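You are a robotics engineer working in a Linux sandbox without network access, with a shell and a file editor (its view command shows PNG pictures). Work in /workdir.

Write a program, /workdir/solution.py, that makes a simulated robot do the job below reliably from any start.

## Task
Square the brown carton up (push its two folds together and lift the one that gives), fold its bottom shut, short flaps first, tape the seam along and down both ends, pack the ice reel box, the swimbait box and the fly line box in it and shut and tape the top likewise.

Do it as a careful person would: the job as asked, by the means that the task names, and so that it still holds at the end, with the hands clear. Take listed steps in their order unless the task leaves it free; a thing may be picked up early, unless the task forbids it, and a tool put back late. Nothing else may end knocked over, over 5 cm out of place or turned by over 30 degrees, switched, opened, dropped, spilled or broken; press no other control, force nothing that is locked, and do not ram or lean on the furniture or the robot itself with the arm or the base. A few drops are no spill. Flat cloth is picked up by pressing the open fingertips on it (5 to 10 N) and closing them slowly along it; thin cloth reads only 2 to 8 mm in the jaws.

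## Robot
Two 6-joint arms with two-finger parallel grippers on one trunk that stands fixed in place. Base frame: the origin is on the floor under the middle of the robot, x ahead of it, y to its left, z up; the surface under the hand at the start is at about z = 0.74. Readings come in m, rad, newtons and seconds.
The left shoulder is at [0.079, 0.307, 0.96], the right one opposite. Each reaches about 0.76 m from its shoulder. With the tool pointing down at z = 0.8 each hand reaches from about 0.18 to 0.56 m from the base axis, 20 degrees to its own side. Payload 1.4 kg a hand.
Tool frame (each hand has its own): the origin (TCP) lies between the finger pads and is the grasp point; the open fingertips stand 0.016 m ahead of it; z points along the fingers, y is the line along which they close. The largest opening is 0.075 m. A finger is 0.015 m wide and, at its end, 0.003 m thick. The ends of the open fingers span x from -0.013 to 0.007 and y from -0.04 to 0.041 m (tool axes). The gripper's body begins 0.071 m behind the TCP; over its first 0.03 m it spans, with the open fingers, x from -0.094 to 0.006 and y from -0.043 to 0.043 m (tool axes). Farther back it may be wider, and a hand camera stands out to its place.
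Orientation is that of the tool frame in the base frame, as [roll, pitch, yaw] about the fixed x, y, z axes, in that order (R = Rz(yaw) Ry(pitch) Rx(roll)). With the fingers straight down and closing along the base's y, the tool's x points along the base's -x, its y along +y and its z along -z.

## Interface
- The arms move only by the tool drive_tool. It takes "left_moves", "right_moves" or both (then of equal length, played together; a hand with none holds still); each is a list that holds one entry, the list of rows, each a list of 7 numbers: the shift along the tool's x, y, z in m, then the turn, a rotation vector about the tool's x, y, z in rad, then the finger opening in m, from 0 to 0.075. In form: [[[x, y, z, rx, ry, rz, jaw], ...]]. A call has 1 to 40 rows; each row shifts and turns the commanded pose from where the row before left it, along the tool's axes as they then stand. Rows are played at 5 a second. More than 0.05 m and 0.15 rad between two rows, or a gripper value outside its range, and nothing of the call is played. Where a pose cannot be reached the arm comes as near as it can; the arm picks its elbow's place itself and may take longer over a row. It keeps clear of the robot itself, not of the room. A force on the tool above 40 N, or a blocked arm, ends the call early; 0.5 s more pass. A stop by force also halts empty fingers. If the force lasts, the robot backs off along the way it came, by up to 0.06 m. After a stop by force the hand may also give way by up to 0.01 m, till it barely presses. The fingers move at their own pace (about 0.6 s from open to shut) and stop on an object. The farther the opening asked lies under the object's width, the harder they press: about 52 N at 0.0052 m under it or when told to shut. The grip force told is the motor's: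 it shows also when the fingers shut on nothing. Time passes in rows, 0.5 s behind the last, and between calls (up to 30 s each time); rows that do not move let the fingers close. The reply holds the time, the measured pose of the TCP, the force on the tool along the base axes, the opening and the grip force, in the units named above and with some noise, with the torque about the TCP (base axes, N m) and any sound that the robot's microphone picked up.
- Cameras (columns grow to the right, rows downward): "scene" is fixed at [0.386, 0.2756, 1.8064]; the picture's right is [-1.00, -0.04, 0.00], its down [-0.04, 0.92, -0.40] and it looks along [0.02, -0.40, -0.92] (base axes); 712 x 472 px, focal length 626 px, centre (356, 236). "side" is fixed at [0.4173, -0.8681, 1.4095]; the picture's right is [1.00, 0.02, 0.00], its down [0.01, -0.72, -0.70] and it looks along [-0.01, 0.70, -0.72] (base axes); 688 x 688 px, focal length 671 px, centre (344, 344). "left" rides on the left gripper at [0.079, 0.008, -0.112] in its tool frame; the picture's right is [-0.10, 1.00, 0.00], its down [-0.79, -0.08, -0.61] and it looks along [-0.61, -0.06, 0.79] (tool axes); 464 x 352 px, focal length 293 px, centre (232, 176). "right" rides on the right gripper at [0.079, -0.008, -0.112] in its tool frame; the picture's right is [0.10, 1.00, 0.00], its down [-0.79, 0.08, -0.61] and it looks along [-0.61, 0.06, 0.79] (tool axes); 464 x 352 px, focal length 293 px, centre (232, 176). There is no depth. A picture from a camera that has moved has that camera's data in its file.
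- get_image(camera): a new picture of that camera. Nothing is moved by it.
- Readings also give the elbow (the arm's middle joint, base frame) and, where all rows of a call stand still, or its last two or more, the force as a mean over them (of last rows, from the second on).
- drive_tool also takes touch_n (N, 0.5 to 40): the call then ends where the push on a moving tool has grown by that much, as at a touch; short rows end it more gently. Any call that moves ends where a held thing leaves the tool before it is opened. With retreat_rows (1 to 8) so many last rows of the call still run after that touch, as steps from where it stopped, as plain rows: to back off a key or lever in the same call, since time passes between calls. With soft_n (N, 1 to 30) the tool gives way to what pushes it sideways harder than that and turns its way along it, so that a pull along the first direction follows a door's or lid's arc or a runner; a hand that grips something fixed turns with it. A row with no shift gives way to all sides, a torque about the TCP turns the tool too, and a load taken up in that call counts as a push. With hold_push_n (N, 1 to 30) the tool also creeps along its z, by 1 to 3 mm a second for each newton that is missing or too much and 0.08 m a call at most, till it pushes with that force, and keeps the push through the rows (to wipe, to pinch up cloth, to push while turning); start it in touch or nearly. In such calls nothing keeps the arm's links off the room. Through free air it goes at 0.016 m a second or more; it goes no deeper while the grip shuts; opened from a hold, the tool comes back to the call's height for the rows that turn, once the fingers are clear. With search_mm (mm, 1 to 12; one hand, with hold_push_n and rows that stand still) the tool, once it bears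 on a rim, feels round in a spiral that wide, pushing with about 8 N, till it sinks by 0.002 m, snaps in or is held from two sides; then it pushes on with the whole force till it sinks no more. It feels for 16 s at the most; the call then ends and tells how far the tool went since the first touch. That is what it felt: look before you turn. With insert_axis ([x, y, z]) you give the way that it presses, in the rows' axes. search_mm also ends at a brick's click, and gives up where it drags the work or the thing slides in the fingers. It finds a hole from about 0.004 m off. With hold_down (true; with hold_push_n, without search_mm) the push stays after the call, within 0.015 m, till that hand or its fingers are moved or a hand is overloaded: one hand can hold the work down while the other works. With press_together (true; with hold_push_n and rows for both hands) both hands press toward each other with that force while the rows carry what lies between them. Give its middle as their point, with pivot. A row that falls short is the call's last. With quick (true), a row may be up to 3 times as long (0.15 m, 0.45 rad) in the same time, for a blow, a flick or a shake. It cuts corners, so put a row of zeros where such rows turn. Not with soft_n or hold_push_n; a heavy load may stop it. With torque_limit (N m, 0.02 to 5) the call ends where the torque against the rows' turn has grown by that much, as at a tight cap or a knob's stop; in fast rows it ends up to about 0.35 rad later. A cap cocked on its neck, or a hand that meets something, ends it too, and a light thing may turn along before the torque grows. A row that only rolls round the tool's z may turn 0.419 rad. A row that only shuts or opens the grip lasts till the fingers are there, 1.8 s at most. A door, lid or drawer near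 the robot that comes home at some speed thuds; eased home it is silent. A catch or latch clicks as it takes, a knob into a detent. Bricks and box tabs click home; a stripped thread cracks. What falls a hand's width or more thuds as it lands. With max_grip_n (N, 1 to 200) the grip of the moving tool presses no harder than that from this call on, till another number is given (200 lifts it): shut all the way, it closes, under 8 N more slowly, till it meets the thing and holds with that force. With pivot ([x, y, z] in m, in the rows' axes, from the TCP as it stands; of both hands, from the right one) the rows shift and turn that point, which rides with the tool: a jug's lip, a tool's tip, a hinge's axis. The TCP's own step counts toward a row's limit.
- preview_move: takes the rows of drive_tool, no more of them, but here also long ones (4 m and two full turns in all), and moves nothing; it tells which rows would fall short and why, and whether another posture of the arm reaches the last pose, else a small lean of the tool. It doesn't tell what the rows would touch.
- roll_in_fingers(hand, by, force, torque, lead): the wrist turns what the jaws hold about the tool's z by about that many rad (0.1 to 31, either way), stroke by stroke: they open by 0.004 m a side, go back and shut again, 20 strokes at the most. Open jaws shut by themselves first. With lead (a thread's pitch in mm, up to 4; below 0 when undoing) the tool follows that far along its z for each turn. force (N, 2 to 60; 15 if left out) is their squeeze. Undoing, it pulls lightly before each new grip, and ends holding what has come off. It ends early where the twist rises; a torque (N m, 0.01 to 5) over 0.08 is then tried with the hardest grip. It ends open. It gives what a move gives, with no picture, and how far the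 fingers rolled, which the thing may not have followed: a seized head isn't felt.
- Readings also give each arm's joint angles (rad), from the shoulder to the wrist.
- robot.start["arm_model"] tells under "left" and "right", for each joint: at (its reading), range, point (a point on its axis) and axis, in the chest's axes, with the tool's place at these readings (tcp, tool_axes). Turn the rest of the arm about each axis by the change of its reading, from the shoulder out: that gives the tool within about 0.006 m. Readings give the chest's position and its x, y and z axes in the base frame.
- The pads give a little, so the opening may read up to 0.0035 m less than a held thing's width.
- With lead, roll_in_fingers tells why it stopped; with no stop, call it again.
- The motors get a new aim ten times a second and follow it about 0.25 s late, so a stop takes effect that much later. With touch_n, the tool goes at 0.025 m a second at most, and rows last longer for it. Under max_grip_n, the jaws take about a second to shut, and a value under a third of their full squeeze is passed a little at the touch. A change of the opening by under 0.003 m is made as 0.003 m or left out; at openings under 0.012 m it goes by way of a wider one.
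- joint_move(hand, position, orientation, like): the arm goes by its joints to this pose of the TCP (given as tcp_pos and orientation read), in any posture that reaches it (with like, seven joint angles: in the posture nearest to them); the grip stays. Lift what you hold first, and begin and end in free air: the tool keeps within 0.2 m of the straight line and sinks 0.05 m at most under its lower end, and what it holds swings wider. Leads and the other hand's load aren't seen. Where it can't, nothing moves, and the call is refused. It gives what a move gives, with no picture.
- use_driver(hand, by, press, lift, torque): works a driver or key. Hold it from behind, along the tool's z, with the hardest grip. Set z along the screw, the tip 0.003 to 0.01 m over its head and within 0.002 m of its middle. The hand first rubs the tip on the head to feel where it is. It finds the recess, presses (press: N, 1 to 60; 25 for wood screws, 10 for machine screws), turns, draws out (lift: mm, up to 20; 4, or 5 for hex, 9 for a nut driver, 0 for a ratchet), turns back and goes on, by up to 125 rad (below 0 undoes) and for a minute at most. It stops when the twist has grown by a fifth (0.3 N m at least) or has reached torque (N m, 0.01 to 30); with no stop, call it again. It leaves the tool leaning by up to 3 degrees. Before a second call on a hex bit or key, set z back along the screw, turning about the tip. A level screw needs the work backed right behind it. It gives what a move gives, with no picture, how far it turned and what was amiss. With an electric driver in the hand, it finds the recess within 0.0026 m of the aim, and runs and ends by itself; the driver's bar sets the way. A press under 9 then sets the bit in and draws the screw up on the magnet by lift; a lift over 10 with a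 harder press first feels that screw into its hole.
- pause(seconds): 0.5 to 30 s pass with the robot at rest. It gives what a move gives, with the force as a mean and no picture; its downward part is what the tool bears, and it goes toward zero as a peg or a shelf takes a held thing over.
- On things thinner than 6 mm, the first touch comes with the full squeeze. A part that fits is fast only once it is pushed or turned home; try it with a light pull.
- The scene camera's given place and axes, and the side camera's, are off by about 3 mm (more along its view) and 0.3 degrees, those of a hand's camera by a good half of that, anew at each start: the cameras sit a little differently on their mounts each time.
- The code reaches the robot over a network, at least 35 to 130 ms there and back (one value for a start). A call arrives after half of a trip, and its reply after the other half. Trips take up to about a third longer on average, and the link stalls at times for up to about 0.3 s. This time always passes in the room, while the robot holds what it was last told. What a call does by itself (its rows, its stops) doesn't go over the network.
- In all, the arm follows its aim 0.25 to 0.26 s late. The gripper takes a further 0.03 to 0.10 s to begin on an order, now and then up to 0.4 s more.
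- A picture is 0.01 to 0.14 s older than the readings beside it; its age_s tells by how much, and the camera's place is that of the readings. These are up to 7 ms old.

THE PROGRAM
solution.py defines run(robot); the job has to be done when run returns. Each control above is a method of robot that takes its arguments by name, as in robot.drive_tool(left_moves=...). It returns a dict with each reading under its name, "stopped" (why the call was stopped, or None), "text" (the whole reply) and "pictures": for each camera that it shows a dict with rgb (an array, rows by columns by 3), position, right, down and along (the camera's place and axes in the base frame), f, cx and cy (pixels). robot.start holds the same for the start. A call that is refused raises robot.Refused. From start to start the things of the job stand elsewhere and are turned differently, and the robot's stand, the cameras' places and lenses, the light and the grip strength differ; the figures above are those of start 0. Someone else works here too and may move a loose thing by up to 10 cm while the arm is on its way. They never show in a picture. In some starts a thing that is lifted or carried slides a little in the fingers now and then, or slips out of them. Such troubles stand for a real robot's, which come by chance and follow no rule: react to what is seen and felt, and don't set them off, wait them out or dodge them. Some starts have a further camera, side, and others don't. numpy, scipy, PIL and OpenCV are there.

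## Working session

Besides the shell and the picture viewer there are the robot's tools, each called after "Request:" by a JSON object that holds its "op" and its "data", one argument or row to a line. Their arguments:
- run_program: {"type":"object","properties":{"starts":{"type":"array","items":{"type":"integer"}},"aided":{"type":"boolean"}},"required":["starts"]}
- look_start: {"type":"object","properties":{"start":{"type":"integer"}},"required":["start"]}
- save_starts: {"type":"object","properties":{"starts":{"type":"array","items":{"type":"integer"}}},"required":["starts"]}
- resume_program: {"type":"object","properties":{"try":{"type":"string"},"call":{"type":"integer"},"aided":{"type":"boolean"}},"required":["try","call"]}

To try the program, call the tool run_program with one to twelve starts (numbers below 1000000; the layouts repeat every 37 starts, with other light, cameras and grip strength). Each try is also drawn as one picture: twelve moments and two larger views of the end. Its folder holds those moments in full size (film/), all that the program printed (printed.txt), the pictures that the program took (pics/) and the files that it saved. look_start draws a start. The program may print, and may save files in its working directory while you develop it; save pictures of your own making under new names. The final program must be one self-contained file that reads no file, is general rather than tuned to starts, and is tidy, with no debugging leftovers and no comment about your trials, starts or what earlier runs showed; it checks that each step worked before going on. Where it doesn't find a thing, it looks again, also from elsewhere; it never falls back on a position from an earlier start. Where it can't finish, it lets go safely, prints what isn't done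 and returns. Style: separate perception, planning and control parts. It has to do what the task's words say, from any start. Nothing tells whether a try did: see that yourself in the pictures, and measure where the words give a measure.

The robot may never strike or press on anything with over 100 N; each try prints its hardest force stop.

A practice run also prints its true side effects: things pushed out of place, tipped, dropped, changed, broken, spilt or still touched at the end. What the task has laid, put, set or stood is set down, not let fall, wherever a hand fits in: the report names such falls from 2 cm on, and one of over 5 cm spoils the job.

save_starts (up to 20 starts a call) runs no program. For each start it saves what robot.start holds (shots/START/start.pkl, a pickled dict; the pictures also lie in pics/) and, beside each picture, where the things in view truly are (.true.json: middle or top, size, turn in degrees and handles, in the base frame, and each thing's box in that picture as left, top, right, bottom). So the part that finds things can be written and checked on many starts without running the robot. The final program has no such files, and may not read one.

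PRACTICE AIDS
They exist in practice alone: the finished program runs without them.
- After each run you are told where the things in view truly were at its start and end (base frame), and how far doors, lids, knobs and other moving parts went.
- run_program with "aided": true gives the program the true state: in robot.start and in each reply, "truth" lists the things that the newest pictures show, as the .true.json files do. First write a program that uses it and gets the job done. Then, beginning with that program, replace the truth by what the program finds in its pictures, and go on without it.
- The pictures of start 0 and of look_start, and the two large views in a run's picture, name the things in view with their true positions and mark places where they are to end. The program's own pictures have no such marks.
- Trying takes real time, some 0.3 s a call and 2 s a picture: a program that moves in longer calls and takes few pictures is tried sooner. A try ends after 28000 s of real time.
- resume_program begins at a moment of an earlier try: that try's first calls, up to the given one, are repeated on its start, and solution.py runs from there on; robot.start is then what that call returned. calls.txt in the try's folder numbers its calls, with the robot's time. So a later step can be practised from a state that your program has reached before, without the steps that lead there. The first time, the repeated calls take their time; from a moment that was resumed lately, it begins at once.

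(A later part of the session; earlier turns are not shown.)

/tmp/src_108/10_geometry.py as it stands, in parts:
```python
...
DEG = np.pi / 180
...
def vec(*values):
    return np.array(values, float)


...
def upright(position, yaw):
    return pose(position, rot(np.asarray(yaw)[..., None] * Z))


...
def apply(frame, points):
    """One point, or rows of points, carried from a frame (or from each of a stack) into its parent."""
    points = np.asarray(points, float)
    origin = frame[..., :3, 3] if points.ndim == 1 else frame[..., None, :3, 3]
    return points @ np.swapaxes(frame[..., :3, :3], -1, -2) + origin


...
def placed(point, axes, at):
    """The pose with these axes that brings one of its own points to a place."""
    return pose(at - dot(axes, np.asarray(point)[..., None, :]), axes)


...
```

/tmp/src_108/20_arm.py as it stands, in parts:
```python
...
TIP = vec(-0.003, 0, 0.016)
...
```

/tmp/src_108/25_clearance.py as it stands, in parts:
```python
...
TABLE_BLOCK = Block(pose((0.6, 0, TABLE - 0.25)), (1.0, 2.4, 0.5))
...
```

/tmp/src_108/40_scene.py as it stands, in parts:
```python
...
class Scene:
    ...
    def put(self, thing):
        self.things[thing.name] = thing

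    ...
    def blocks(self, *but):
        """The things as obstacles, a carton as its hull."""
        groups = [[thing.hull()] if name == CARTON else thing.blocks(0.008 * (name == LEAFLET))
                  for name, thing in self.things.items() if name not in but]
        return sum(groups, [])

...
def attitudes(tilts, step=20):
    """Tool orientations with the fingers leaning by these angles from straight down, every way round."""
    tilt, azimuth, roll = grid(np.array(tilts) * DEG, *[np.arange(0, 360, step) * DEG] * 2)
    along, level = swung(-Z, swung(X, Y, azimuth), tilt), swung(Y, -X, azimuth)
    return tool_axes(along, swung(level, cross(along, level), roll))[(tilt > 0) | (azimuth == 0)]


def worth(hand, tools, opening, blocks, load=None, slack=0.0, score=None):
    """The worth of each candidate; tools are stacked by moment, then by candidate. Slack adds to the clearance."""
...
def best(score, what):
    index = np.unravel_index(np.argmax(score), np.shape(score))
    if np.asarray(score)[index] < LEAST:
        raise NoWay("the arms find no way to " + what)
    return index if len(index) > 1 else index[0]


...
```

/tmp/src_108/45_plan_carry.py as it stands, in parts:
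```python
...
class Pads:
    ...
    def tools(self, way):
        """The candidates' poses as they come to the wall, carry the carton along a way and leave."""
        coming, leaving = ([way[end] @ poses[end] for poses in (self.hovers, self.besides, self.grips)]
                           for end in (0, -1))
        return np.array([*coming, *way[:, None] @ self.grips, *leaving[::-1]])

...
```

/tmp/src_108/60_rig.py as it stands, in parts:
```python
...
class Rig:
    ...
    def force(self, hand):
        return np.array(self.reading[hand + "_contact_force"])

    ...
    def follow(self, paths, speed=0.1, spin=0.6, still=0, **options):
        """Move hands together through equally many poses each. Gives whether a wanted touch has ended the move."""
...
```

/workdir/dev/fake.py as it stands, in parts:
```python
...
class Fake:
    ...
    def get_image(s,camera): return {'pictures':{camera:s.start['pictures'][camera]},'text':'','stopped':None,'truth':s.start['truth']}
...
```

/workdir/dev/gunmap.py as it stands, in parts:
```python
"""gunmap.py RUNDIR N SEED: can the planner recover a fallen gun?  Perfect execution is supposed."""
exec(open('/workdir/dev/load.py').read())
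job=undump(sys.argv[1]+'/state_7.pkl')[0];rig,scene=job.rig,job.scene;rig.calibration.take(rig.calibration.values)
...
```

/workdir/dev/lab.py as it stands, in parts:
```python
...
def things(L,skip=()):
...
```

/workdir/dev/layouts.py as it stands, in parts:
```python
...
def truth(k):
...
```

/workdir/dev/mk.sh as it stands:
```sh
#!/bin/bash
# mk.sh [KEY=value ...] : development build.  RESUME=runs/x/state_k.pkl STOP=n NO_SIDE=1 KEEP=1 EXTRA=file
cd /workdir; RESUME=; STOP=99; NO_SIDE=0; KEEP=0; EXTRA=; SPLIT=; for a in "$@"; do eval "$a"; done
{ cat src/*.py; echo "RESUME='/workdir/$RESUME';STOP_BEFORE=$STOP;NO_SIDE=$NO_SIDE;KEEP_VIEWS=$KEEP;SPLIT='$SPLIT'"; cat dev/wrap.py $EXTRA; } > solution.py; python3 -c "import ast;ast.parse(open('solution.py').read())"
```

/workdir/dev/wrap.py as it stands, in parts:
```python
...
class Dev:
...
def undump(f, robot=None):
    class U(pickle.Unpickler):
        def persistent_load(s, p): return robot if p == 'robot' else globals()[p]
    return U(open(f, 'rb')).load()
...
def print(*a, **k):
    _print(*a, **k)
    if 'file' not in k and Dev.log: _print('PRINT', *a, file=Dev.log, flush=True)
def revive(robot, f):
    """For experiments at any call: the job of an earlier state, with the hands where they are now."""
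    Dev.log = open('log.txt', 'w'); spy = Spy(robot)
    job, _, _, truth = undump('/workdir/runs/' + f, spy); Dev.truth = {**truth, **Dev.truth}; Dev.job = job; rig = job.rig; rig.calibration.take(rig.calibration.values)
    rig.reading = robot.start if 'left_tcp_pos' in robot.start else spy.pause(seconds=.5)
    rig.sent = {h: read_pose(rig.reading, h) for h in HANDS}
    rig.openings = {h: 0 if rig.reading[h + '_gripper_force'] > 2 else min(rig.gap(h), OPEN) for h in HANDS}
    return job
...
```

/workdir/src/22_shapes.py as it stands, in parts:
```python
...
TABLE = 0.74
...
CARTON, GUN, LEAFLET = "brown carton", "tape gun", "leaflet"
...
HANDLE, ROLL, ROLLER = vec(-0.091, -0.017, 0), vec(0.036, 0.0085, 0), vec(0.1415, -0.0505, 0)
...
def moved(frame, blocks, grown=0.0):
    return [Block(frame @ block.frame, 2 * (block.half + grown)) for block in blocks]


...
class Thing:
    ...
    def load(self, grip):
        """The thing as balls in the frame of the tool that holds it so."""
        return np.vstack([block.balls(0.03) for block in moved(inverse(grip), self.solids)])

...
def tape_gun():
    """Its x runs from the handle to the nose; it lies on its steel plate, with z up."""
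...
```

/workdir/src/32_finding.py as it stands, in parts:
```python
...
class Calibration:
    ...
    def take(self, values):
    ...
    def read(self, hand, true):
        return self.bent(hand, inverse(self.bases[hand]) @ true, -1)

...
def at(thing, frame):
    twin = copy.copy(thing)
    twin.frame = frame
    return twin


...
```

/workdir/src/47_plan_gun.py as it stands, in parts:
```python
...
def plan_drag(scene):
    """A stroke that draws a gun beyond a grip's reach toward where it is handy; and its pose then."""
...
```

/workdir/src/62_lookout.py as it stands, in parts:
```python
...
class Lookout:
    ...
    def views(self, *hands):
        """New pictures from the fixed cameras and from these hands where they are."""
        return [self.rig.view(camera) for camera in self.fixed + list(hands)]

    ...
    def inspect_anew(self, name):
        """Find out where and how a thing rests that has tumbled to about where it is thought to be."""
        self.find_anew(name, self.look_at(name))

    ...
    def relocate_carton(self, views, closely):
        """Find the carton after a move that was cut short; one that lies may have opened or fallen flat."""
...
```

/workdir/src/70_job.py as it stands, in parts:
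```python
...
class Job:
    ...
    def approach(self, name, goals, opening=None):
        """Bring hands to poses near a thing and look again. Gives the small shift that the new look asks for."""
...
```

```bash
cd /workdir && grep -n "GUN_WEIGHT\|GUN_WIDTH =\|ROLL,\|GUN_HANDY\|HOOK_DEPTH" src/*.py | head -20; cat src/20_arm.py; ls runs/109_start316 runs/109_start316/pics | head -20; ls runs/109_start316/pics | wc -l
```

```text
src/22_shapes.py:17:HANDLE, ROLL, ROLLER = vec(-0.091, -0.017, 0), vec(0.036, 0.0085, 0), vec(0.1415, -0.0505, 0)
src/22_shapes.py:18:ROLL_RADIUS, ROLLER_RADIUS, GUN_WIDTH, GUN_WEIGHT, GUN_WEIGHT_POINT = 0.054, 0.012, 0.058, 4.0, vec(0.02, 0, 0)
src/22_shapes.py:204:                 [handle] + nose + disc(ROLL, ROLL_RADIUS, GUN_WIDTH, strips=3),
src/46_plan_items.py:5:HOVER, HOOK_DEPTH = 0.055, 0.013
src/46_plan_items.py:7:BOX_HANDY, GUN_HANDY = vec(0.38, 0.26, TABLE), vec(0.4, -0.48, TABLE)
src/46_plan_items.py:93:    middles, handy = thing.frame[:2, 3] + ways[:, :2], GUN_HANDY if name == GUN else BOX_HANDY
src/46_plan_items.py:108:        edge = apply(box.frame, (faces[face[k]] + np.rint(box.frame[2, :3])) * box.solids[0].half) - HOOK_DEPTH * Z
src/47_plan_gun.py:43:    return frames[free & (scene.inland(apply(frames, [ROLL, ROLLER])).min(axis=1) > 0.01)]
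src/60_rig.py:54:        return pressing(hand, tools, GUN_WEIGHT * Z, apply(inverse(grip), GUN_WEIGHT_POINT)) if name == GUN else tools
# ----------------------------------------------------------------------------------------------
# The arm's kinematics
# ----------------------------------------------------------------------------------------------

ARM_BASE = {"left": vec(0.06, 0.3, 0.96), "right": vec(0.06, -0.3, 0.96)}
SHOULDER_OFFSET, UPPER_ARM, FOREARM, FOREARM_BEND, WRIST_LINK = 0.02, 0.264, 0.2522, 0.2403, 0.074
WRIST_IN_TOOL = vec(-0.044, 0, -0.1663)
TIP = vec(-0.003, 0, 0.016)
JOINT_LOW = vec(-2.58, -1.535, 0.30, -1.535, -1.535, -2.059)
JOINT_HIGH = vec(2.58, 2.059, 3.054, 1.535, 1.535, 2.059)
SERVO_GIVE = 1 / vec(320, 400, 300, 15, 15, 15)
LINK_GIVE = vec(1.5, 1.7, 0.7, 8, 8, 8) / 1000
LINK_MASSES = vec(1.0, 1.0, 0.35, 0.35, 0.6)
# The errors of the pose of each arm's base and of its joint angles; set by the calibration.
ARM_ERRORS = dict.fromkeys(HANDS, (np.eye(4), np.zeros(6)))


def arm_posture(hand, tool):
    """Joint angles (yaw, shoulder, elbow, wrist pitch, wrist yaw, roll) and the arm's corner points."""
    centre = apply(tool, WRIST_IN_TOOL)
    yaw = heading(centre - ARM_BASE[hand])
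    out = swung(X, Y, yaw)
    along = tool[..., :3, 2]
    pitch = np.arctan2(dot(along, out), along[..., 2]) % (2 * np.pi)
    link, axis = swung(Z, out, pitch), swung(Z, out, pitch - np.pi / 2)
    wrist_yaw = np.arctan2(dot(cross(link, along), axis), dot(link, along))
    roll = np.arctan2(dot(tool[..., :3, 1], axis), -dot(tool[..., :3, 0], axis))
    shoulder = ARM_BASE[hand] + SHOULDER_OFFSET * out
    wrist = centre - WRIST_LINK * link
    span = wrist - shoulder
    cosine = (dot(span, span) - UPPER_ARM ** 2 - FOREARM ** 2) / (2 * UPPER_ARM * FOREARM)
    bend = np.arccos(np.clip(cosine, -1, 1))
    lift = np.arctan2(dot(span, out), span[..., 2]) - np.arctan2(FOREARM * np.sin(bend),
                                                                 UPPER_ARM + FOREARM * np.cos(bend))
    elbow = shoulder + UPPER_ARM * swung(Z, out, lift)
    bend = bend + FOREARM_BEND
    joints = [yaw, lift, bend - 2 * np.maximum(cosine - 1, 0), pitch - lift - bend, wrist_yaw, roll]
    return np.stack(joints, axis=-1), (shoulder, elbow, wrist, centre)


def reach_margin(hand, tool):
    """How far the nearest joint is from its end; below zero where the pose is out of reach."""
    base, offsets = ARM_ERRORS[hand]
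    joints = arm_posture(hand, inverse(base) @ tool)[0] - offsets
    return np.minimum(joints - JOINT_LOW, JOINT_HIGH - joints).min(axis=-1)


def arm_forward(hand, joints):
    """Tool pose for these joint angles, with a point on each joint's axis and the axes."""
    yaw, lift, bend, wrist_pitch, wrist_yaw, roll = np.moveaxis(joints, -1, 0)
    out = swung(X, Y, yaw)
    across = cross(Z, out)
    pitch = lift + bend + wrist_pitch
    link, axis = swung(Z, out, pitch), swung(Z, out, pitch - np.pi / 2)
    shoulder = ARM_BASE[hand] + SHOULDER_OFFSET * out
    elbow = shoulder + UPPER_ARM * swung(Z, out, lift)
    wrist = elbow + FOREARM * swung(Z, out, lift + bend - FOREARM_BEND)
    centre = wrist + WRIST_LINK * link
    along = swung(link, cross(axis, link), wrist_yaw)
    axes = tool_axes(along, swung(-axis, cross(axis, along), roll))
    points = np.stack([shoulder - SHOULDER_OFFSET * out, shoulder, elbow, wrist, centre, centre], axis=-2)
    turns = np.stack([Z + 0 * out, across, across, across, axis, along], axis=-2)
    return placed(WRIST_IN_TOOL, axes, centre), points, turns


def joint_torques(hand, tool, force, point=TIP):
    _, points, turns = arm_forward(hand, arm_posture(hand, tool)[0])
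    return dot(cross(turns, apply(tool, point)[..., None, :] - points), np.asarray(force)[..., None, :])


def bent(hand, tool, change):
    """The tool's pose after small changes of the joint angles."""
    return arm_forward(hand, arm_posture(hand, tool)[0] + change)[0]


def pressing(hand, tool, force, point=TIP):
    """The pose to command so that the soft arm holds the tool here while its point pushes with a force."""
    return bent(hand, tool, joint_torques(hand, tool, force, point) * (SERVO_GIVE + LINK_GIVE))


def sag(hand, tool):
    """How far the arm's own weight bends each joint, unseen by the motors."""
    _, points, turns = arm_forward(hand, arm_posture(hand, tool)[0])
    shoulder, elbow, wrist, centre = np.moveaxis(points, -2, 0)[1:5]
    middles = [(shoulder + elbow) / 2, (elbow + wrist) / 2, 0.3 * wrist + 0.7 * centre, centre,
               apply(tool, (-0.044, 0, -0.09))]
    torques = sum(-9.81 * mass * cross(turns, middle[..., None, :] - points)[..., 2] * (np.arange(6) < link + 2)
                  for link, (mass, middle) in enumerate(zip(LINK_MASSES, middles)))
    return torques * LINK_GIVE


runs/109_start316:
calls.txt
cover.txt
film
film.png
fits.pkl
log.txt
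pics
printed.txt
solution.py
state_0.key
state_0.pkl
state_1.key
state_1.pkl
state_2.key
state_2.pkl
state_3.key
state_3.pkl
state_4.key
state_4.pkl
484
```

```bash
cd /workdir && grep -n "^\[3[1-4][0-9] " runs/109_start316/log.txt | cut -c1-200 | head -40; sed -n 335,345p runs/109_start316/calls.txt | cut -c1-120; sed -n 1,60p src/40_scene.py
```

```text
301:[310 530s] search:2615>travel | l[0.265 0.444 0.963] e[-1.  3.  3.] 0.7d F[-1. -0. -1.] g0 
302:[311 531s] search:2615>travel | l[0.266 0.44  0.96 ] e[-0. -1.  0.] 0.4d F[ 0.  0. -0.] g0 
303:[312 535s] search:2615>travel | r[ 0.268 -0.441  1.038] e[ 2. -0. -2.] 0.3d F[-0.  0. -0.] g0 
304:[314 535s]    find tape gun 17 33 0.52 3
305:[314 535s]    find tape gun 17 33 0.52 2
306:[315 542s] look_over:2567>travel | r[ 0.495 -0.545  0.913] e[ 0. -0.  3.] 0.6d F[-0.  0.  0.] g0 
307:[316 542s]    find tape gun 81 82 0.99 4
308:[316 542s] FOUND tape gun (0.717,-0.421,0.769,94) err[0.1 3.4 0. ] -1.5d tilt0 
309:[316 542s] GUNPOSE over 0 pitch 0 [0.717, -0.424, 0.769] 95.0 0 [[0.743, -0.516, 0.769]] 
310:[317 547s] look_at:2671>travel | r[ 0.569 -0.412  0.869] e[ 1.  2. -0.] 0.9d F[-1.  1.  0.] g0 
311:[320 547s]    find tape gun 85 104 0.82 3
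312:[320 547s] FOUND tape gun (0.713,-0.425,0.769,94) err[-3.6 -1.1  0. ] -1.3d tilt0 
313:[320 547s] GUNPOSE over 0 pitch 0 [0.717, -0.424, 0.769] 95.0 0 [[0.743, -0.516, 0.769]] 
314:[320 547s]    fit ice reel box 100 111 0.90
315:[320 547s] LOC ice reel box (0.360,0.324,0.760,58) ['sc', 'si', 'le'] err[0.  3.1 0. ] -0.3d tilt0 
316:[320 547s]    fit fly line box 73 86 0.85
317:[320 547s] LOC fly line box (0.544,0.211,0.757,125) ['sc', 'si', 'le'] err[1.4 3.4 0.5] -0.0d tilt0 
318:[320 547s]    fit swimbait box 82 90 0.91
319:[320 547s] LOC swimbait box (0.445,0.427,0.755,165) ['sc', 'si', 'le'] err[0.1 2.7 0. ] -0.1d tilt0 
320:[321 556s] approach:2865>travel | l[ 0.281 -0.082  0.97 ] e[-2. -2.  5.] 1.2d F[ 0.  1. -0.] g30 
321:[322 557s] approach:2865>travel | l[ 0.282 -0.08   0.964] e[-1. -0. -1.] 0.3d F[0. 1. 1.] g30 
322:[325 557s]    fit brown carton 304 394 0.77
323:[325 557s] LOC brown carton (0.416,-0.157,0.867,-39) ['sc', 'si', 'le'] err[-1.4  1.2  1. ] +0.0d lean-2.4 up[90. 92. 48. 47.]  w88 b 89 89 46 45 t 0 -0 2 1 @0.468,-0.101,0.866 y141 t90
324:[326 559s] clasp:3016 | l[ 0.311 -0.12   0.95 ] e[-0.  1. -4.] 1.1d F[-1.  2.  1.] g30 w88 b 89 89 46 45 t 0 -0 2 1 @0.468,-0.101,0.866 y141 t90
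325:[327 561s] fingers left 2.7mm 51.5N
326:[328 564s] pinch_carry:3029 | l[ 0.326 -0.143  0.952] e[ 2.  0. -4.] 1.0d F[-2.  2. -0.] g3 f1:bbf-3 w88 b 89 88 46 46 t 0 -0 1 0 @0.485,-0.135,0.867 y136 t90
327:[329 564s] pinch_carry:3030 | l[ 0.327 -0.144  0.951] e[ 2. -1. -3.] 0.8d F[ 1. -0.  1.] g3 f2:bbf-3 w88 b 89 88 46 46 t 0 -0 1 0 @0.485,-0.135,0.866 y136 t90
328:[330 566s] fingers left 29.8mm 0.1N
329:[331 567s] pinch_carry:3035 | l[ 0.301 -0.103  0.963] e[ 1. -2. -2.] 0.7d F[ 1. -1. -1.] g30 w88 b 89 88 46 45 t 0 -0 1 0 @0.485,-0.135,0.866 y136 t90
330:[333 567s]    fit brown carton 275 302 0.91
331:[333 567s]    fit brown carton 275 302 0.91
332:[334 571s] look_at:2671>travel | r[ 0.376 -0.404  0.939] e[ 1. -3. -1.] 0.5d F[ 1. -1.  0.] g0 
333:[337 571s]    fit brown carton 359 393 0.91
334:[337 571s]    fit brown carton 358 392 0.91
335:[337 571s]    fit brown carton 358 392 0.91
336:[337 571s] LOC brown carton (0.428,-0.187,0.867,-44) ['ri', 'sc', 'si'] err[-1.7  1.6  1. ] +0.2d lean-1.7 up[90. 92. 48. 47.]  w88 b 89 88 46 45 t 0 -0 1 0 @0.485,-0.135,0.866 y136 t90
337:[338 577s] approach:2865>travel | r[ 0.688 -0.39   0.838] e[-1.  1.  1.] 0.5d F[-2. -0.  2.] g0 
338:[341 577s]    fit tape gun 68 110 0.62
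339:[341 577s]    find tape gun 69 111 0.62 3
340:[341 577s] LOC tape gun (0.712,-0.421,0.769,93) ['sc', 'si', 'ri'] err[-4.8  2.8  0. ] -1.5d tilt0 
335 570.7 s get_image
336 570.8 s get_image
337 570.8 s get_image
338 577.1 s drive_tool
339 577.2 s get_image
340 577.2 s get_image
341 577.3 s get_image
342 584.4 s drive_tool
343 587.5 s drive_tool
344 587.6 s get_image
345 587.7 s get_image
# ----------------------------------------------------------------------------------------------
# Planning: the scene, and the rating of moves. A worth is the least margin of any joint, in rad,
# or the least clearance, with a centimetre counted as a quarter of a radian
# ----------------------------------------------------------------------------------------------

AMPLE, PER_METRE, LEAST = 0.4, 25, 0.04


class Mishap(Exception):
    """A step has gone wrong; it may be tried again."""


class Moved(Mishap):
    """A thing has turned out to be elsewhere."""


class NoWay(Mishap):
    """The arms cannot do a step with the things where they are."""


class Stuck(Exception):
    """A step cannot be done."""


class Scene:
    """What is known of the table and of the things on it."""

    def __init__(self):
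        self.things, self.table = {}, None

    @property
    def carton(self):
        return self.things[CARTON]

    def put(self, thing):
        self.things[thing.name] = thing

    def having(self, *things):
        """A copy of the scene in which these things are otherwise."""
        twin = copy.copy(self)
        twin.things = {**self.things, **{thing.name: thing for thing in things}}
        return twin

    def without(self, *names):
        twin = copy.copy(self)
        twin.things = {name: thing for name, thing in self.things.items() if name not in names}
        return twin

    @contextlib.contextmanager
    def wary_of(self, thing):
        """Pictures from afar may mislead, so the hands also keep clear of where a thing was thought to be."""
        if gap(thing.frame, self.things[thing.name].frame)[0] > 0.025:
            self.put(at(Thing("doubt", {}, [at(thing, pose()).hull()]), thing.frame))
        try:
            yield
        finally:
            self.things.pop("doubt", None)

    def blocks(self, *but):
        """The things as obstacles, a carton as its hull."""
```

```bash
cd /workdir && cat > exp/d1.py <<'E'
def run(robot):
    job = revive(robot, '109_start316/state_7.pkl'); rig, scene = job.rig, job.scene
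    scene.put(at(tape_gun(), upright(vec(0.713, -0.423, 0.769), 94 * DEG)))
    job.lookout.relocate_carton(job.lookout.views(), False)
    def snap(n):
        for c in ('side', 'right'):
            cv2.imwrite(f'snap_{n}_{c}.png', np.asarray(robot.get_image(camera=c)['pictures'][c]['rgb'], np.uint8)[..., ::-1])
    global pressed_along
    old = pressed_along
    for push in (10, 16, 24):
        pressed_along = lambda h, a, s, p: old(h, a, s, push)
        stroke, goal = plan_drag(scene)
        print(push, 'axes z', stroke.tools[0][:3, 2], 'x', stroke.tools[0][:3, 0], 'y', stroke.tools[0][:3, 1])
        shift = job.approach(GUN, {stroke.hand: stroke.tools[0]}, 0)
        aims = stroke.moved(shift).aims()
        for k, aim in enumerate(aims):
            rig.follow({'right': [aim]}, 0.05, still=2)
            print(k, 'tip', apply(rig.at('right'), TIP), 'F', rig.force('right'))
            if k in (2, 4): snap(f'{push}_{k}'); print('   gun', Dev.truth[GUN]['centre'], Dev.truth[GUN]['yaw'])
        job.lookout.inspect_anew(GUN); print('   gun', Dev.truth[GUN]['centre'], Dev.truth[GUN]['yaw'])
E
bash dev/mk.sh EXTRA=exp/d1.py
```

```text
(no output)
```

Request:
{"op": "resume_program", "data": {
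  "try": "109_start316",
  "call": 338,
  "aided": true
}}

```text
start 316: the program ran to its end; ended at 658 s after 73 calls; force stops 0; side effects: none; picture: runs/110_start316/film.png
truly, at the start (base frame, m): brown carton middle [0.45, -0.042, 0.742], turned -69.0 degrees; ice reel box middle [0.36, 0.321, 0.76], turned 58.0 degrees; brown carton inside top [0.409, -0.058, 0.818], turned -69.0 degrees; swimbait box middle [0.4, 0.188, 0.755], turned 105.0 degrees; fly line box middle [0.543, 0.208, 0.757], turned 125.0 degrees; brown carton left bottom flap middle [0.358, -0.04, 0.748], turned to 0.0 degrees (shut 90.0, open 0.0); brown carton front bottom flap middle [0.367, -0.074, 0.742], turned to 0.0 degrees (shut 90.0, open 0.0); brown carton left wall middle [0.438, -0.009, 0.748], turned to 2.0 degrees (shut 90.0, open 0.0); brown carton back bottom flap middle [0.421, -0.214, 0.751], turned to 0.0 degrees (shut 90.0, open 0.0); brown carton left top flap middle [0.517, 0.021, 0.748], turned to 0.0 degrees (shut 90.0, open 0.0); brown carton right bottom flap middle [0.438, -0.245, 0.744], turned to -0.0 degrees (shut 90.0, open 0.0); brown carton front top flap middle [0.533, -0.01, 0.742], turned to 0.0 degrees (shut 90.0, open 0.0); brown carton back wall middle [0.504, -0.182, 0.751], turned to 178.0 degrees (shut 90.0, open 0.0); brown carton right wall middle [0.517, -0.215, 0.744], turned to 2.0 degrees (shut 90.0, open 0.0); brown carton back top flap middle [0.587, -0.15, 0.751], turned to 0.0 degrees (shut 90.0, open 0.0); brown carton right top flap middle [0.596, -0.184, 0.744], turned to -0.0 degrees (shut 90.0, open 0.0)
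truly, at the end (base frame, m): brown carton middle [0.485, -0.135, 0.866], turned 136.0 degrees; ice reel box middle [0.36, 0.321, 0.76], turned 58.0 degrees; swimbait box middle [0.445, 0.424, 0.755], turned 165.0 degrees; fly line box middle [0.543, 0.208, 0.757], turned 125.0 degrees; red tape gun middle [0.632, -0.483, 0.769], turned 78.0 degrees; brown carton left wall middle [0.51, -0.267, 0.866], turned to 88.3 degrees (shut 90.0, open 0.0); brown carton left top flap middle [0.51, -0.267, 0.782], turned to 0.0 degrees (shut 90.0, open 0.0); brown carton left bottom flap middle [0.483, -0.239, 0.914], turned to 89.1 degrees (shut 90.0, open 0.0); brown carton back wall middle [0.374, -0.242, 0.866], turned to 91.7 degrees (shut 90.0, open 0.0); brown carton back top flap middle [0.375, -0.242, 0.778], turned to 0.5 degrees (shut 90.0, open 0.0); brown carton back bottom flap middle [0.393, -0.223, 0.944], turned to 45.2 degrees (shut 90.0, open 0.0); brown carton front bottom flap middle [0.466, -0.155, 0.943], turned to 46.5 degrees (shut 90.0, open 0.0); brown carton front top flap middle [0.485, -0.136, 0.778], turned to 1.0 degrees (shut 90.0, open 0.0); brown carton right bottom flap middle [0.376, -0.138, 0.915], turned to 88.1 degrees (shut 90.0, open 0.0); brown carton right wall middle [0.35, -0.11, 0.866], turned to 88.3 degrees (shut 90.0, open 0.0); brown carton right top flap middle [0.35, -0.11, 0.782], turned to -0.0 degrees (shut 90.0, open 0.0)
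truly, parts that move: brown carton left bottom flap turns from 90 (shut) to 0 (open) degrees: 0 at the start, -5.2 to 147.7 on the way, 89.1 at the end; brown carton front bottom flap turns from 90 (shut) to 0 (open) degrees: 0 at the start, 0 to 82.4 on the way, 46.5 at the end; brown carton left wall turns from 90 (shut) to 0 (open) degrees: 2 at the start, 2 to 135 on the way, 88.3 at the end; brown carton back bottom flap turns from 90 (shut) to 0 (open) degrees: 0 at the start, 0 to 80.2 on the way, 45.2 at the end; brown carton left top flap turns from 90 (shut) to 0 (open) degrees: 0 at the start, 0 to 0 on the way, 0 at the end; brown carton right bottom flap turns from 90 (shut) to 0 (open) degrees: -0 at the start, -0.1 to 145.4 on the way, 88.1 at the end; brown carton front top flap turns from 90 (shut) to 0 (open) degrees: 0 at the start, 0 to 4 on the way, 1 at the end; brown carton back wall turns from 90 (shut) to 0 (open) degrees: 178 at the start, 45 to 178 on the way, 91.7 at the end
10 axes z [ 0.814  0.296 -0.5  ] x [-0.342  0.94   0.   ] y [0.47  0.171 0.866]
0 tip [ 0.703 -0.385  0.826] F [ 0.  -0.4  0.1]
1 tip [ 0.703 -0.386  0.8  ] F [-1.4 -0.2  0.3]
2 tip [ 0.7   -0.386  0.79 ] F [-2.  -1.2 10.4]
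   gun [0.717, -0.424, 0.769] 95.0
3 tip [ 0.699 -0.387  0.789] F [1.1 0.7 9.2]
4 tip [ 0.656 -0.394  0.784] F [1.  0.5 8.5]
   gun [0.708, -0.425, 0.772] 96.0
5 tip [ 0.602 -0.404  0.755] F [ 0.9 -0.3 -0.7]
6 tip [ 0.564 -0.414  0.756] F [ 1.5 -0.5 -0.9]
7 tip [ 0.57  -0.415  0.762] F [ 1.2 -0.2  0. ]
8 tip [ 0.589 -0.415  0.795] F [-0.3  0.3  0.4]
9 tip [ 0.59  -0.417  0.827] F [ 1.2 -0.2 -0.8]
   gun [0.716, -0.425, 0.769] 95.0
16 axes z [ 0.814  0.296 -0.5  ] x [-0.342  0.94   0.   ] y [0.47  0.171 0.866]
0 tip [ 0.701 -0.389  0.832] F [-1.9  0.5  0.5]
1 tip [ 0.7   -0.389  0.801] F [-3.4  1.1  0.6]
2 tip [ 0.693 -0.387  0.787] F [-2.3 -0.6 17.2]
   gun [0.716, -0.425, 0.769] 95.0
3 tip [ 0.691 -0.388  0.785] F [ 3.1  1.5 15.7]
4 tip [ 0.648 -0.397  0.78 ] F [ 1.7  0.8 15.1]
   gun [0.709, -0.425, 0.772] 96.0
5 tip [ 0.583 -0.413  0.738] F [ 1.1 -0.7 -0.2]
6 tip [ 0.546 -0.428  0.738] F [ 1.7 -0.9 -1.2]
7 tip [ 0.555 -0.428  0.747] F [ 1.6 -1.3 -1.1]
8 tip [ 0.583 -0.426  0.796] F [ 1.   0.6 -1.1]
9 tip [ 0.585 -0.427  0.827] F [ 0.3 -0.4 -1.1]
   gun [0.719, -0.425, 0.769] 95.0
24 axes z [ 0.814  0.296 -0.5  ] x [-0.342  0.94   0.   ] y [0.47  0.171 0.866]
0 tip [ 0.705 -0.39   0.832] F [-1.3  0.6 -0.1]
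1 tip [ 0.703 -0.389  0.801] F [-0.6  1.2  0.8]
2 tip [ 0.69  -0.385  0.776] F [-2.8  0.  24.5]
   gun [0.719, -0.425, 0.769] 95.0
3 tip [ 0.687 -0.387  0.775] F [ 5.1  1.5 26.5]
4 tip [ 0.638 -0.385  0.774] F [ 4.   1.1 26.8]
   gun [0.68, -0.425, 0.78] 90.0
5 tip [ 0.599 -0.392  0.779] F [ 7.2  2.9 23.6]
6 tip [ 0.564 -0.406  0.782] F [ 5.7  2.4 24.3]
7 tip [ 0.565 -0.404  0.784] F [-0.1  0.1 23. ]
8 tip [ 0.582 -0.418  0.797] F [-0.8  1.1 -0.8]
9 tip [ 0.588 -0.424  0.829] F [ 0.1 -0.7 -0.2]
   gun [0.632, -0.483, 0.769] 78.0
```

```bash
cd /workdir && python3 dev/crop.py 0.68 -0.41 0.8 0.13 3 420 runs/110_start316/snap_10_2_side.png runs/110_start316/snap_10_4_side.png runs/110_start316/snap_24_4_side.png 2>&1 | tail -2; cat dev/crop.py | head -20; sed -n 1,60p src/25_clearance.py
```

```text
                ~~~~^^^^^^^^^^^^^^^^
FileNotFoundError: [Errno 2] No such file or directory: 'runs/110_start316/snap_10_2_side.json'
#!/usr/bin/env python3
"""crop.py x y z half cols w files... : crops round a 3D point"""
import sys,json,numpy as np,cv2
P=np.array(sys.argv[1:4],float);half=float(sys.argv[4]);cols,w=map(int,sys.argv[5:7]);ims=[]
for f in sys.argv[7:]:
    c=json.load(open(f[:-4]+'.json'));d=P-c['position'];z=d@c['along'];u=c['cx']+c['f']*(d@c['right'])/z;v=c['cy']+c['f']*(d@c['down'])/z;h=half*c['f']/z;k=w/(2*h)
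    i=cv2.warpAffine(cv2.imread(f),np.array([[k,0,-k*(u-h)],[0,k,-k*(v-h)]]),(w,w),flags=cv2.INTER_CUBIC);cv2.putText(i,f.split('/')[-1][:-4],(3,14),0,.45,(0,255,255));ims.append(i)
ims+=[0*ims[0]]*(-len(ims)%cols);cv2.imwrite('/workdir/v/a.jpg',np.vstack([np.hstack(ims[k:k+cols]) for k in range(0,len(ims),cols)]),[1,88])
# ----------------------------------------------------------------------------------------------
# The robot's shape and its clearance. Arms are sets of balls, obstacles are blocks
# ----------------------------------------------------------------------------------------------

OPEN = 0.075
FINGER_BALLS = np.array(
    [(x, 0.002, 0.012, 0.004) for x in (-0.009, 0.001)]
    + [(x, 0.003, -0.002, 0.005) for x in (-0.018, -0.008, 0.001)]
    + [(x, 0.005, -0.02, 0.007) for x in (-0.031, -0.016, -0.001)]
    + [(x, 0.008, -0.04, 0.009) for x in (-0.05, -0.027, -0.004)]
    + [(x, 0.011, -0.064, 0.012) for x in (-0.09, -0.062, -0.034, -0.006)])
PALM_BALLS = np.array(
    [(x, y, -0.083, 0.016) for x in (-0.082, -0.044, -0.008) for y in (-0.03, 0, 0.03)]
    + [(-0.044, 0, -0.11, 0.031), (-0.044, 0, -0.14, 0.031), (-0.085, 0, -0.11, 0.018)]
    + [(x, 0, -0.123, 0.009) for x in (0, 0.02, 0.04, 0.06)] + [(0.085, 0, -0.123, 0.018)])
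LINK_RADII = vec(0.036, 0.036, 0.045, 0.04, 0.04, 0.04, 0.04, 0.05, 0.04, 0.04, 0.04, 0.05)
LIMB_ENDS = (15, 30, 39, 42, 47, 49, 55, 59)
FINGERS, PALM, LINKS, UPPER_LINK = slice(0, 30), slice(30, 47), slice(47, 59), slice(55, 59)
TABLE_BLOCK = Block(pose((0.6, 0, TABLE - 0.25)), (1.0, 2.4, 0.5))
TRUNK = [Block(pose((0, 0, 0.83)), (0.32, 0.88, 0.07)), Block(pose((-0.02, 0, 1.3)), (0.09, 0.09, 1.0))]
PLINTHS = [Block(pose(base - 0.06 * Z), (0.09, 0.09, 0.1)) for base in ARM_BASE.values()]


def with_radii(points, radii):
    return np.concatenate([points, np.broadcast_to(radii[:, None], points.shape[:-1] + (1,))], axis=-1)


def moved_balls(frame, balls):
    return with_radii(apply(frame, balls[:, :3]), balls[:, 3])


def arm_balls(hand, tool, opening, load=None):
    """Fingers, palm, links and, last, what the hand carries."""
    finger = FINGER_BALLS + (0, opening / 2, 0, 0)
    joints, (shoulder, elbow, wrist, centre) = arm_posture(hand, tool)
    motor = centre + 0.035 * swung(Z, swung(X, Y, joints[..., 0]), joints[..., 1:4].sum(axis=-1) - np.pi / 2)
    links = [centre, motor] + [wrist + share * (elbow - wrist) for share in np.linspace(0, 1, 6)]
    links += [elbow + share * (shoulder - elbow) for share in (0.25, 0.5, 0.75, 1)]
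    balls = [moved_balls(tool, np.vstack([finger, finger * (1, -1, 1, 1), PALM_BALLS])),
             with_radii(np.stack(links, axis=-2), LINK_RADII)]
    return np.concatenate(balls + ([] if load is None else [moved_balls(tool, load)]), axis=-2)


def clearance(balls, blocks):
    gaps = [(block.distance(balls[..., :3]) - balls[..., 3]).min(axis=-1) for block in blocks]
    return np.min(gaps, axis=0) if gaps else np.ones(balls.shape[:-2])


def spacing(first, second):
    """Smallest gap between two sets of balls."""
    a, b = first[..., :3], second[..., :3]
    squares = dot(a, a)[..., None] + dot(b, b)[..., None, :] - 2 * a @ np.swapaxes(b, -1, -2)
    return (np.sqrt(np.abs(squares)) - first[..., 3, None] - second[..., None, :, 3]).min(axis=(-1, -2))


def own_room(balls):
    """How far an arm and its load stay from the robot's body and from the arm's own upper part."""
    outer = np.delete(balls, np.arange(LINKS.start, LINKS.stop), axis=-2)
    return np.min([clearance(balls, TRUNK) - 0.004, clearance(outer, PLINTHS) - 0.015,
                   spacing(outer, balls[..., UPPER_LINK, :]) - 0.02], axis=0)
```

```bash
cd /workdir && j=$(ls runs/110_start316/pics/*side.json | head -1); for n in 10_2 10_4 24_4; do cp $j runs/110_start316/snap_${n}_side.json; done; python3 dev/crop.py 0.68 -0.41 0.8 0.13 3 420 runs/110_start316/snap_10_2_side.png runs/110_start316/snap_10_4_side.png runs/110_start316/snap_24_4_side.png
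```

```text
(no output)
```

View /workdir/v/a.jpg

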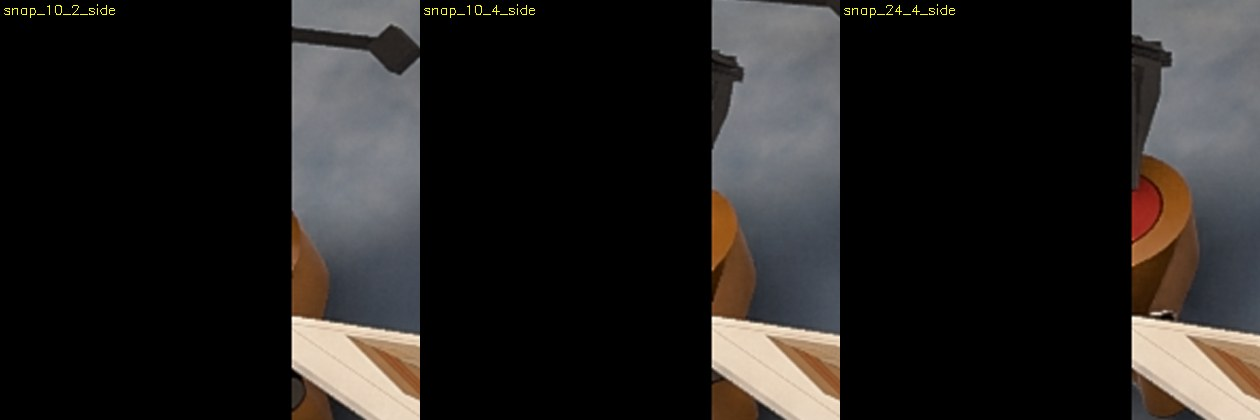

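```bash
cd /workdir && grep -n "def attitudes" -A12 src/*.py && grep -n "def worth" -A16 src/40_scene.py && cat > exp/d2.py <<'E'
def drag_on_gun(scene, hand, start, way, blocks=()):
    axes, spots = attitudes(range(0, 41, 10), 10), start + np.linspace(0, 1, 4)[:, None] * way
    axes = axes[np.abs(axes[:, 2, 1]) < 0.05]
    score = worth(hand, [placed(TIP, axes, spot) for spot in (start + 0.03 * Z, *spots)], 0,
                  [*scene.blocks(GUN), *blocks, TABLE_BLOCK])
    return min(score.max(), 0.2), pressed_along(hand, axes[best(score, "reach the " + GUN)], spots, 10)
def run(robot):
    job = revive(robot, '109_start316/state_7.pkl'); rig, scene = job.rig, job.scene
    scene.put(at(tape_gun(), upright(vec(0.713, -0.423, 0.769), 94 * DEG)))
    job.lookout.relocate_carton(job.lookout.views(), False)
    def snap(n):
        for c in ('scene', 'right'):
            cv2.imwrite(f'snap_{n}_{c}.png', np.asarray(robot.get_image(camera=c)['pictures'][c]['rgb'], np.uint8)[..., ::-1])
    for push in (10,):
        stroke, goal = plan_drag(scene)
        print(push, 'axes z', stroke.tools[0][:3, 2], 'x', stroke.tools[0][:3, 0], 'y', stroke.tools[0][:3, 1])
        shift = job.approach(GUN, {stroke.hand: stroke.tools[0]}, 0)
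        aims = stroke.moved(shift).aims()
        for k, aim in enumerate(aims):
            rig.follow({'right': [aim]}, 0.05, still=2)
            print(k, 'tip', apply(rig.at('right'), TIP), 'F', rig.force('right'))
            if k in (2, 4): snap(f'{push}_{k}'); print('   gun', Dev.truth[GUN]['centre'], Dev.truth[GUN]['yaw'])
        job.lookout.inspect_anew(GUN); print('   gun', Dev.truth[GUN]['centre'], Dev.truth[GUN]['yaw'])
E
bash dev/mk.sh EXTRA=exp/d2.py
```

```text
src/40_scene.py:75:def attitudes(tilts, step=20):
src/40_scene.py-76-    """Tool orientations with the fingers leaning by these angles from straight down, every way round."""
src/40_scene.py-77-    tilt, azimuth, roll = grid(np.array(tilts) * DEG, *[np.arange(0, 360, step) * DEG] * 2)
src/40_scene.py-78-    along, level = swung(-Z, swung(X, Y, azimuth), tilt), swung(Y, -X, azimuth)
src/40_scene.py-79-    return tool_axes(along, swung(level, cross(along, level), roll))[(tilt > 0) | (azimuth == 0)]
src/40_scene.py-80-
src/40_scene.py-81-
src/40_scene.py-82-def worth(hand, tools, opening, blocks, load=None, slack=0.0, score=None):
src/40_scene.py-83-    """The worth of each candidate; tools are stacked by moment, then by candidate. Slack adds to the clearance."""
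src/40_scene.py-84-    tools = np.asarray(tools)
src/40_scene.py-85-    reach = reach_margin(hand, tools).min(axis=0)
src/40_scene.py-86-    score = np.minimum(reach - 0.6 * np.maximum(reach - AMPLE / 2, 0), AMPLE if score is None else score)
src/40_scene.py-87-    for moment in tools:
82:def worth(hand, tools, opening, blocks, load=None, slack=0.0, score=None):
83-    """The worth of each candidate; tools are stacked by moment, then by candidate. Slack adds to the clearance."""
84-    tools = np.asarray(tools)
85-    reach = reach_margin(hand, tools).min(axis=0)
86-    score = np.minimum(reach - 0.6 * np.maximum(reach - AMPLE / 2, 0), AMPLE if score is None else score)
87-    for moment in tools:
88-        keep = np.flatnonzero(score > 0)
89-        for part in np.array_split(keep, len(keep) // 500 + 1) if len(keep) else ():
90-            balls = arm_balls(hand, moment[part], opening, load)
91-            room = np.minimum(clearance(balls, blocks) + slack, own_room(balls) / 2)
92-            score[part] = np.minimum(score[part], PER_METRE * room)
93-    return score
94-
95-
96-def best(score, what):
97-    index = np.unravel_index(np.argmax(score), np.shape(score))
98-    if np.asarray(score)[index] < LEAST:
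```

Request:
{"op": "resume_program", "data": {
  "try": "109_start316",
  "call": 338,
  "aided": true
}}

```text
start 316: the program crashed; ended at 577 s after 2 calls; force stops 0; side effects: none; picture: runs/111_start316/film.png
truly, at the start (base frame, m): brown carton middle [0.45, -0.042, 0.742], turned -69.0 degrees; ice reel box middle [0.36, 0.321, 0.76], turned 58.0 degrees; brown carton inside top [0.409, -0.058, 0.818], turned -69.0 degrees; swimbait box middle [0.4, 0.188, 0.755], turned 105.0 degrees; fly line box middle [0.543, 0.208, 0.757], turned 125.0 degrees; brown carton left bottom flap middle [0.358, -0.04, 0.748], turned to 0.0 degrees (shut 90.0, open 0.0); brown carton front bottom flap middle [0.367, -0.074, 0.742], turned to 0.0 degrees (shut 90.0, open 0.0); brown carton left wall middle [0.438, -0.009, 0.748], turned to 2.0 degrees (shut 90.0, open 0.0); brown carton back bottom flap middle [0.421, -0.214, 0.751], turned to 0.0 degrees (shut 90.0, open 0.0); brown carton left top flap middle [0.517, 0.021, 0.748], turned to 0.0 degrees (shut 90.0, open 0.0); brown carton right bottom flap middle [0.438, -0.245, 0.744], turned to -0.0 degrees (shut 90.0, open 0.0); brown carton front top flap middle [0.533, -0.01, 0.742], turned to 0.0 degrees (shut 90.0, open 0.0); brown carton back wall middle [0.504, -0.182, 0.751], turned to 178.0 degrees (shut 90.0, open 0.0); brown carton right wall middle [0.517, -0.215, 0.744], turned to 2.0 degrees (shut 90.0, open 0.0); brown carton back top flap middle [0.587, -0.15, 0.751], turned to 0.0 degrees (shut 90.0, open 0.0); brown carton right top flap middle [0.596, -0.184, 0.744], turned to -0.0 degrees (shut 90.0, open 0.0)
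truly, at the end (base frame, m): brown carton middle [0.485, -0.135, 0.866], turned 136.0 degrees; ice reel box middle [0.36, 0.321, 0.76], turned 58.0 degrees; swimbait box middle [0.445, 0.424, 0.755], turned 165.0 degrees; fly line box middle [0.543, 0.208, 0.757], turned 125.0 degrees; red tape gun middle [0.717, -0.424, 0.769], turned 95.0 degrees; brown carton right bottom flap middle [0.376, -0.138, 0.915], turned to 88.1 degrees (shut 90.0, open 0.0); brown carton right wall middle [0.35, -0.11, 0.866], turned to 88.3 degrees (shut 90.0, open 0.0); brown carton back bottom flap middle [0.393, -0.223, 0.944], turned to 45.2 degrees (shut 90.0, open 0.0); brown carton front bottom flap middle [0.466, -0.155, 0.943], turned to 46.5 degrees (shut 90.0, open 0.0); brown carton back wall middle [0.374, -0.242, 0.866], turned to 91.7 degrees (shut 90.0, open 0.0); brown carton right top flap middle [0.35, -0.11, 0.782], turned to -0.0 degrees (shut 90.0, open 0.0); brown carton left wall middle [0.51, -0.267, 0.866], turned to 88.3 degrees (shut 90.0, open 0.0); brown carton left top flap middle [0.51, -0.267, 0.782], turned to 0.0 degrees (shut 90.0, open 0.0); brown carton left bottom flap middle [0.483, -0.239, 0.914], turned to 89.1 degrees (shut 90.0, open 0.0); brown carton back top flap middle [0.375, -0.242, 0.778], turned to 0.5 degrees (shut 90.0, open 0.0); brown carton front top flap middle [0.485, -0.136, 0.778], turned to 1.0 degrees (shut 90.0, open 0.0)
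truly, parts that move: brown carton left bottom flap turns from 90 (shut) to 0 (open) degrees: 0 at the start, 0 to 89.1 on the way, 89.1 at the end; brown carton front bottom flap turns from 90 (shut) to 0 (open) degrees: 0 at the start, 0 to 46.5 on the way, 46.5 at the end; brown carton left wall turns from 90 (shut) to 0 (open) degrees: 2 at the start, 2 to 88.3 on the way, 88.3 at the end; brown carton back bottom flap turns from 90 (shut) to 0 (open) degrees: 0 at the start, 0 to 45.2 on the way, 45.2 at the end; brown carton left top flap turns from 90 (shut) to 0 (open) degrees: 0 at the start, 0 to 0 on the way, 0 at the end; brown carton right bottom flap turns from 90 (shut) to 0 (open) degrees: -0 at the start, -0 to 88.1 on the way, 88.1 at the end; brown carton front top flap turns from 90 (shut) to 0 (open) degrees: 0 at the start, 0 to 1 on the way, 1 at the end; brown carton back wall turns from 90 (shut) to 0 (open) degrees: 178 at the start, 91.7 to 178 on the way, 91.7 at the end
Traceback (most recent call last):
  File "solution.py", line 3543, in run
    stroke, goal = plan_drag(scene)
                   ~~~~~~~~~^^^^^^^
  File "solution.py", line 2021, in plan_drag
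    return best_plan(drag, itertools.product(HANDS, np.argsort(-gains)[:6]))[1:]
           ~~~~~~~~~^^^^^^^^^^^^^^^^^^^^^^^^^^^^^^^^^^^^^^^^^^^^^^^^^^^^^^^^
  File "solution.py", line 1233, in best_plan
    raise failure
  File "solution.py", line 1229, in best_plan
    plans.append(planner(choice))
                 ~~~~~~~^^^^^^^^
  File "solution.py", line 2018, in drag
    score, stroke = drag_on_gun(scene, hand, top, ways[k])
                    ~~~~~~~~~~~^^^^^^^^^^^^^^^^^^^^^^^^^^^
  File "solution.py", line 3534, in drag_on_gun
    return min(score.max(), 0.2), pressed_along(hand, axes[best(score, "reach the " + GUN)], spots, 10)
                                                           ~~~~^^^^^^^^^^^^^^^^^^^^^^^^^^^
  File "solution.py", line 1214, in best
    raise NoWay("the arms find no way to " + what)
<run_path>.NoWay: the arms find no way to reach the tape gun
```

```bash
cd /workdir && cat dev/load.py; cat > /tmp/a.py <<'E'
exec(open('/workdir/dev/load.py').read())
job,*_=undump('/workdir/runs/109_start316/state_7.pkl'); scene=job.scene; job.rig.calibration.take(job.rig.calibration.values)
scene.put(at(scene.carton, upright(vec(0.428,-0.187,0.867), -44*DEG)) if 0 else scene.carton)
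for g in ((0.713,-0.423,94),(0.742,-0.316,123)):
    scene.put(at(tape_gun(), upright(vec(g[0], g[1], 0.769), g[2] * DEG)))
    gun=scene.things[GUN]; top = apply(gun.frame, ROLL) * (1, 1, 2) - TABLE * Z
    print(g, top, 'leaflet', scene.things[LEAFLET].frame[:3,3])
    A=attitudes(range(0,76,5),10)
    for lim in (0.05,0.2,0.4,0.6,1.01):
        axes=A[np.abs(A[:,2,1])<lim]
        for name,blocks in (('free',[TABLE_BLOCK]),('all',[*scene.blocks(GUN),TABLE_BLOCK])):
            sc=worth('right',[placed(TIP,axes,top+0.03*Z),placed(TIP,axes,top)],0,blocks)
            k=sc.argmax(); ok=sc>0.06
            print(lim,name,sc.max().round(2),'tilt',np.degrees(np.arccos(-axes[k,2,2])).round(),axes[k,2].round(2), 'min tilt', np.degrees(np.arccos(-axes[ok,2,2])).min().round() if ok.any() else None)
E
python3 /tmp/a.py
```

```text
import sys,glob,time,json
exec(''.join(open(f).read() for f in sorted(glob.glob('/workdir/src/*.py')))+"RESUME='';STOP_BEFORE=99;NO_SIDE=0;KEEP_VIEWS=0;SPLIT=''\n"+open('/workdir/dev/wrap.py').read())
Dev.log=open('/dev/null','w')
class NoCal:
    def camera(s,c,g): return g
def plain_view(f):
    p=json.load(open(f[:-4]+'.json'));p['rgb']=cv2.imread(f)[...,::-1];return View(f[:-4].split('_')[-1],p,NoCal(),[])
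(0.713, -0.423, 94) [ 0.702 -0.388  0.798] leaflet [0.66  0.046 0.74 ]
0.05 free 0.4 tilt 50.0 [-0.77 -0.   -0.64] min tilt 45.0
0.05 all 0.4 tilt 50.0 [-0.77 -0.   -0.64] min tilt 45.0
0.2 free 0.4 tilt 50.0 [-0.75 -0.13 -0.64] min tilt 45.0
0.2 all 0.4 tilt 50.0 [-0.75 -0.13 -0.64] min tilt 45.0
0.4 free 0.4 tilt 50.0 [-0.66 -0.38 -0.64] min tilt 35.0
0.4 all 0.4 tilt 50.0 [-0.66 -0.38 -0.64] min tilt 35.0
0.6 free 0.4 tilt 50.0 [-0.49 -0.59 -0.64] min tilt 30.0
0.6 all 0.4 tilt 50.0 [-0.49 -0.59 -0.64] min tilt 30.0
1.01 free 0.4 tilt 45.0 [-0.24 -0.66 -0.71] min tilt 30.0
1.01 all 0.4 tilt 45.0 [-0.24 -0.66 -0.71] min tilt 30.0
(0.742, -0.316, 123) [ 0.715 -0.29   0.798] leaflet [0.66  0.046 0.74 ]
0.05 free 0.4 tilt 55.0 [-0.82 -0.   -0.57] min tilt 45.0
0.05 all 0.4 tilt 55.0 [-0.82 -0.   -0.57] min tilt 45.0
0.2 free 0.4 tilt 55.0 [-0.81 -0.14 -0.57] min tilt 45.0
0.2 all 0.4 tilt 55.0 [-0.82 -0.   -0.57] min tilt 45.0
0.4 free 0.4 tilt 50.0 [-0.66  0.38 -0.64] min tilt 45.0
0.4 all 0.4 tilt 55.0 [-0.82 -0.   -0.57] min tilt 45.0
0.6 free 0.4 tilt 50.0 [-0.49 -0.59 -0.64] min tilt 35.0
0.6 all 0.4 tilt 50.0 [-0.49 -0.59 -0.64] min tilt 35.0
1.01 free 0.4 tilt 45.0 [-0.12 -0.7  -0.71] min tilt 35.0
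1.01 all 0.4 tilt 45.0 [-0.12  0.7  -0.71] min tilt 35.0
```

```bash
cd /workdir && sed -i 's/range(0, 41, 10), 10/range(0, 61, 10), 10/' exp/d2.py && bash dev/mk.sh EXTRA=exp/d2.py
```

```text
(no output)
```

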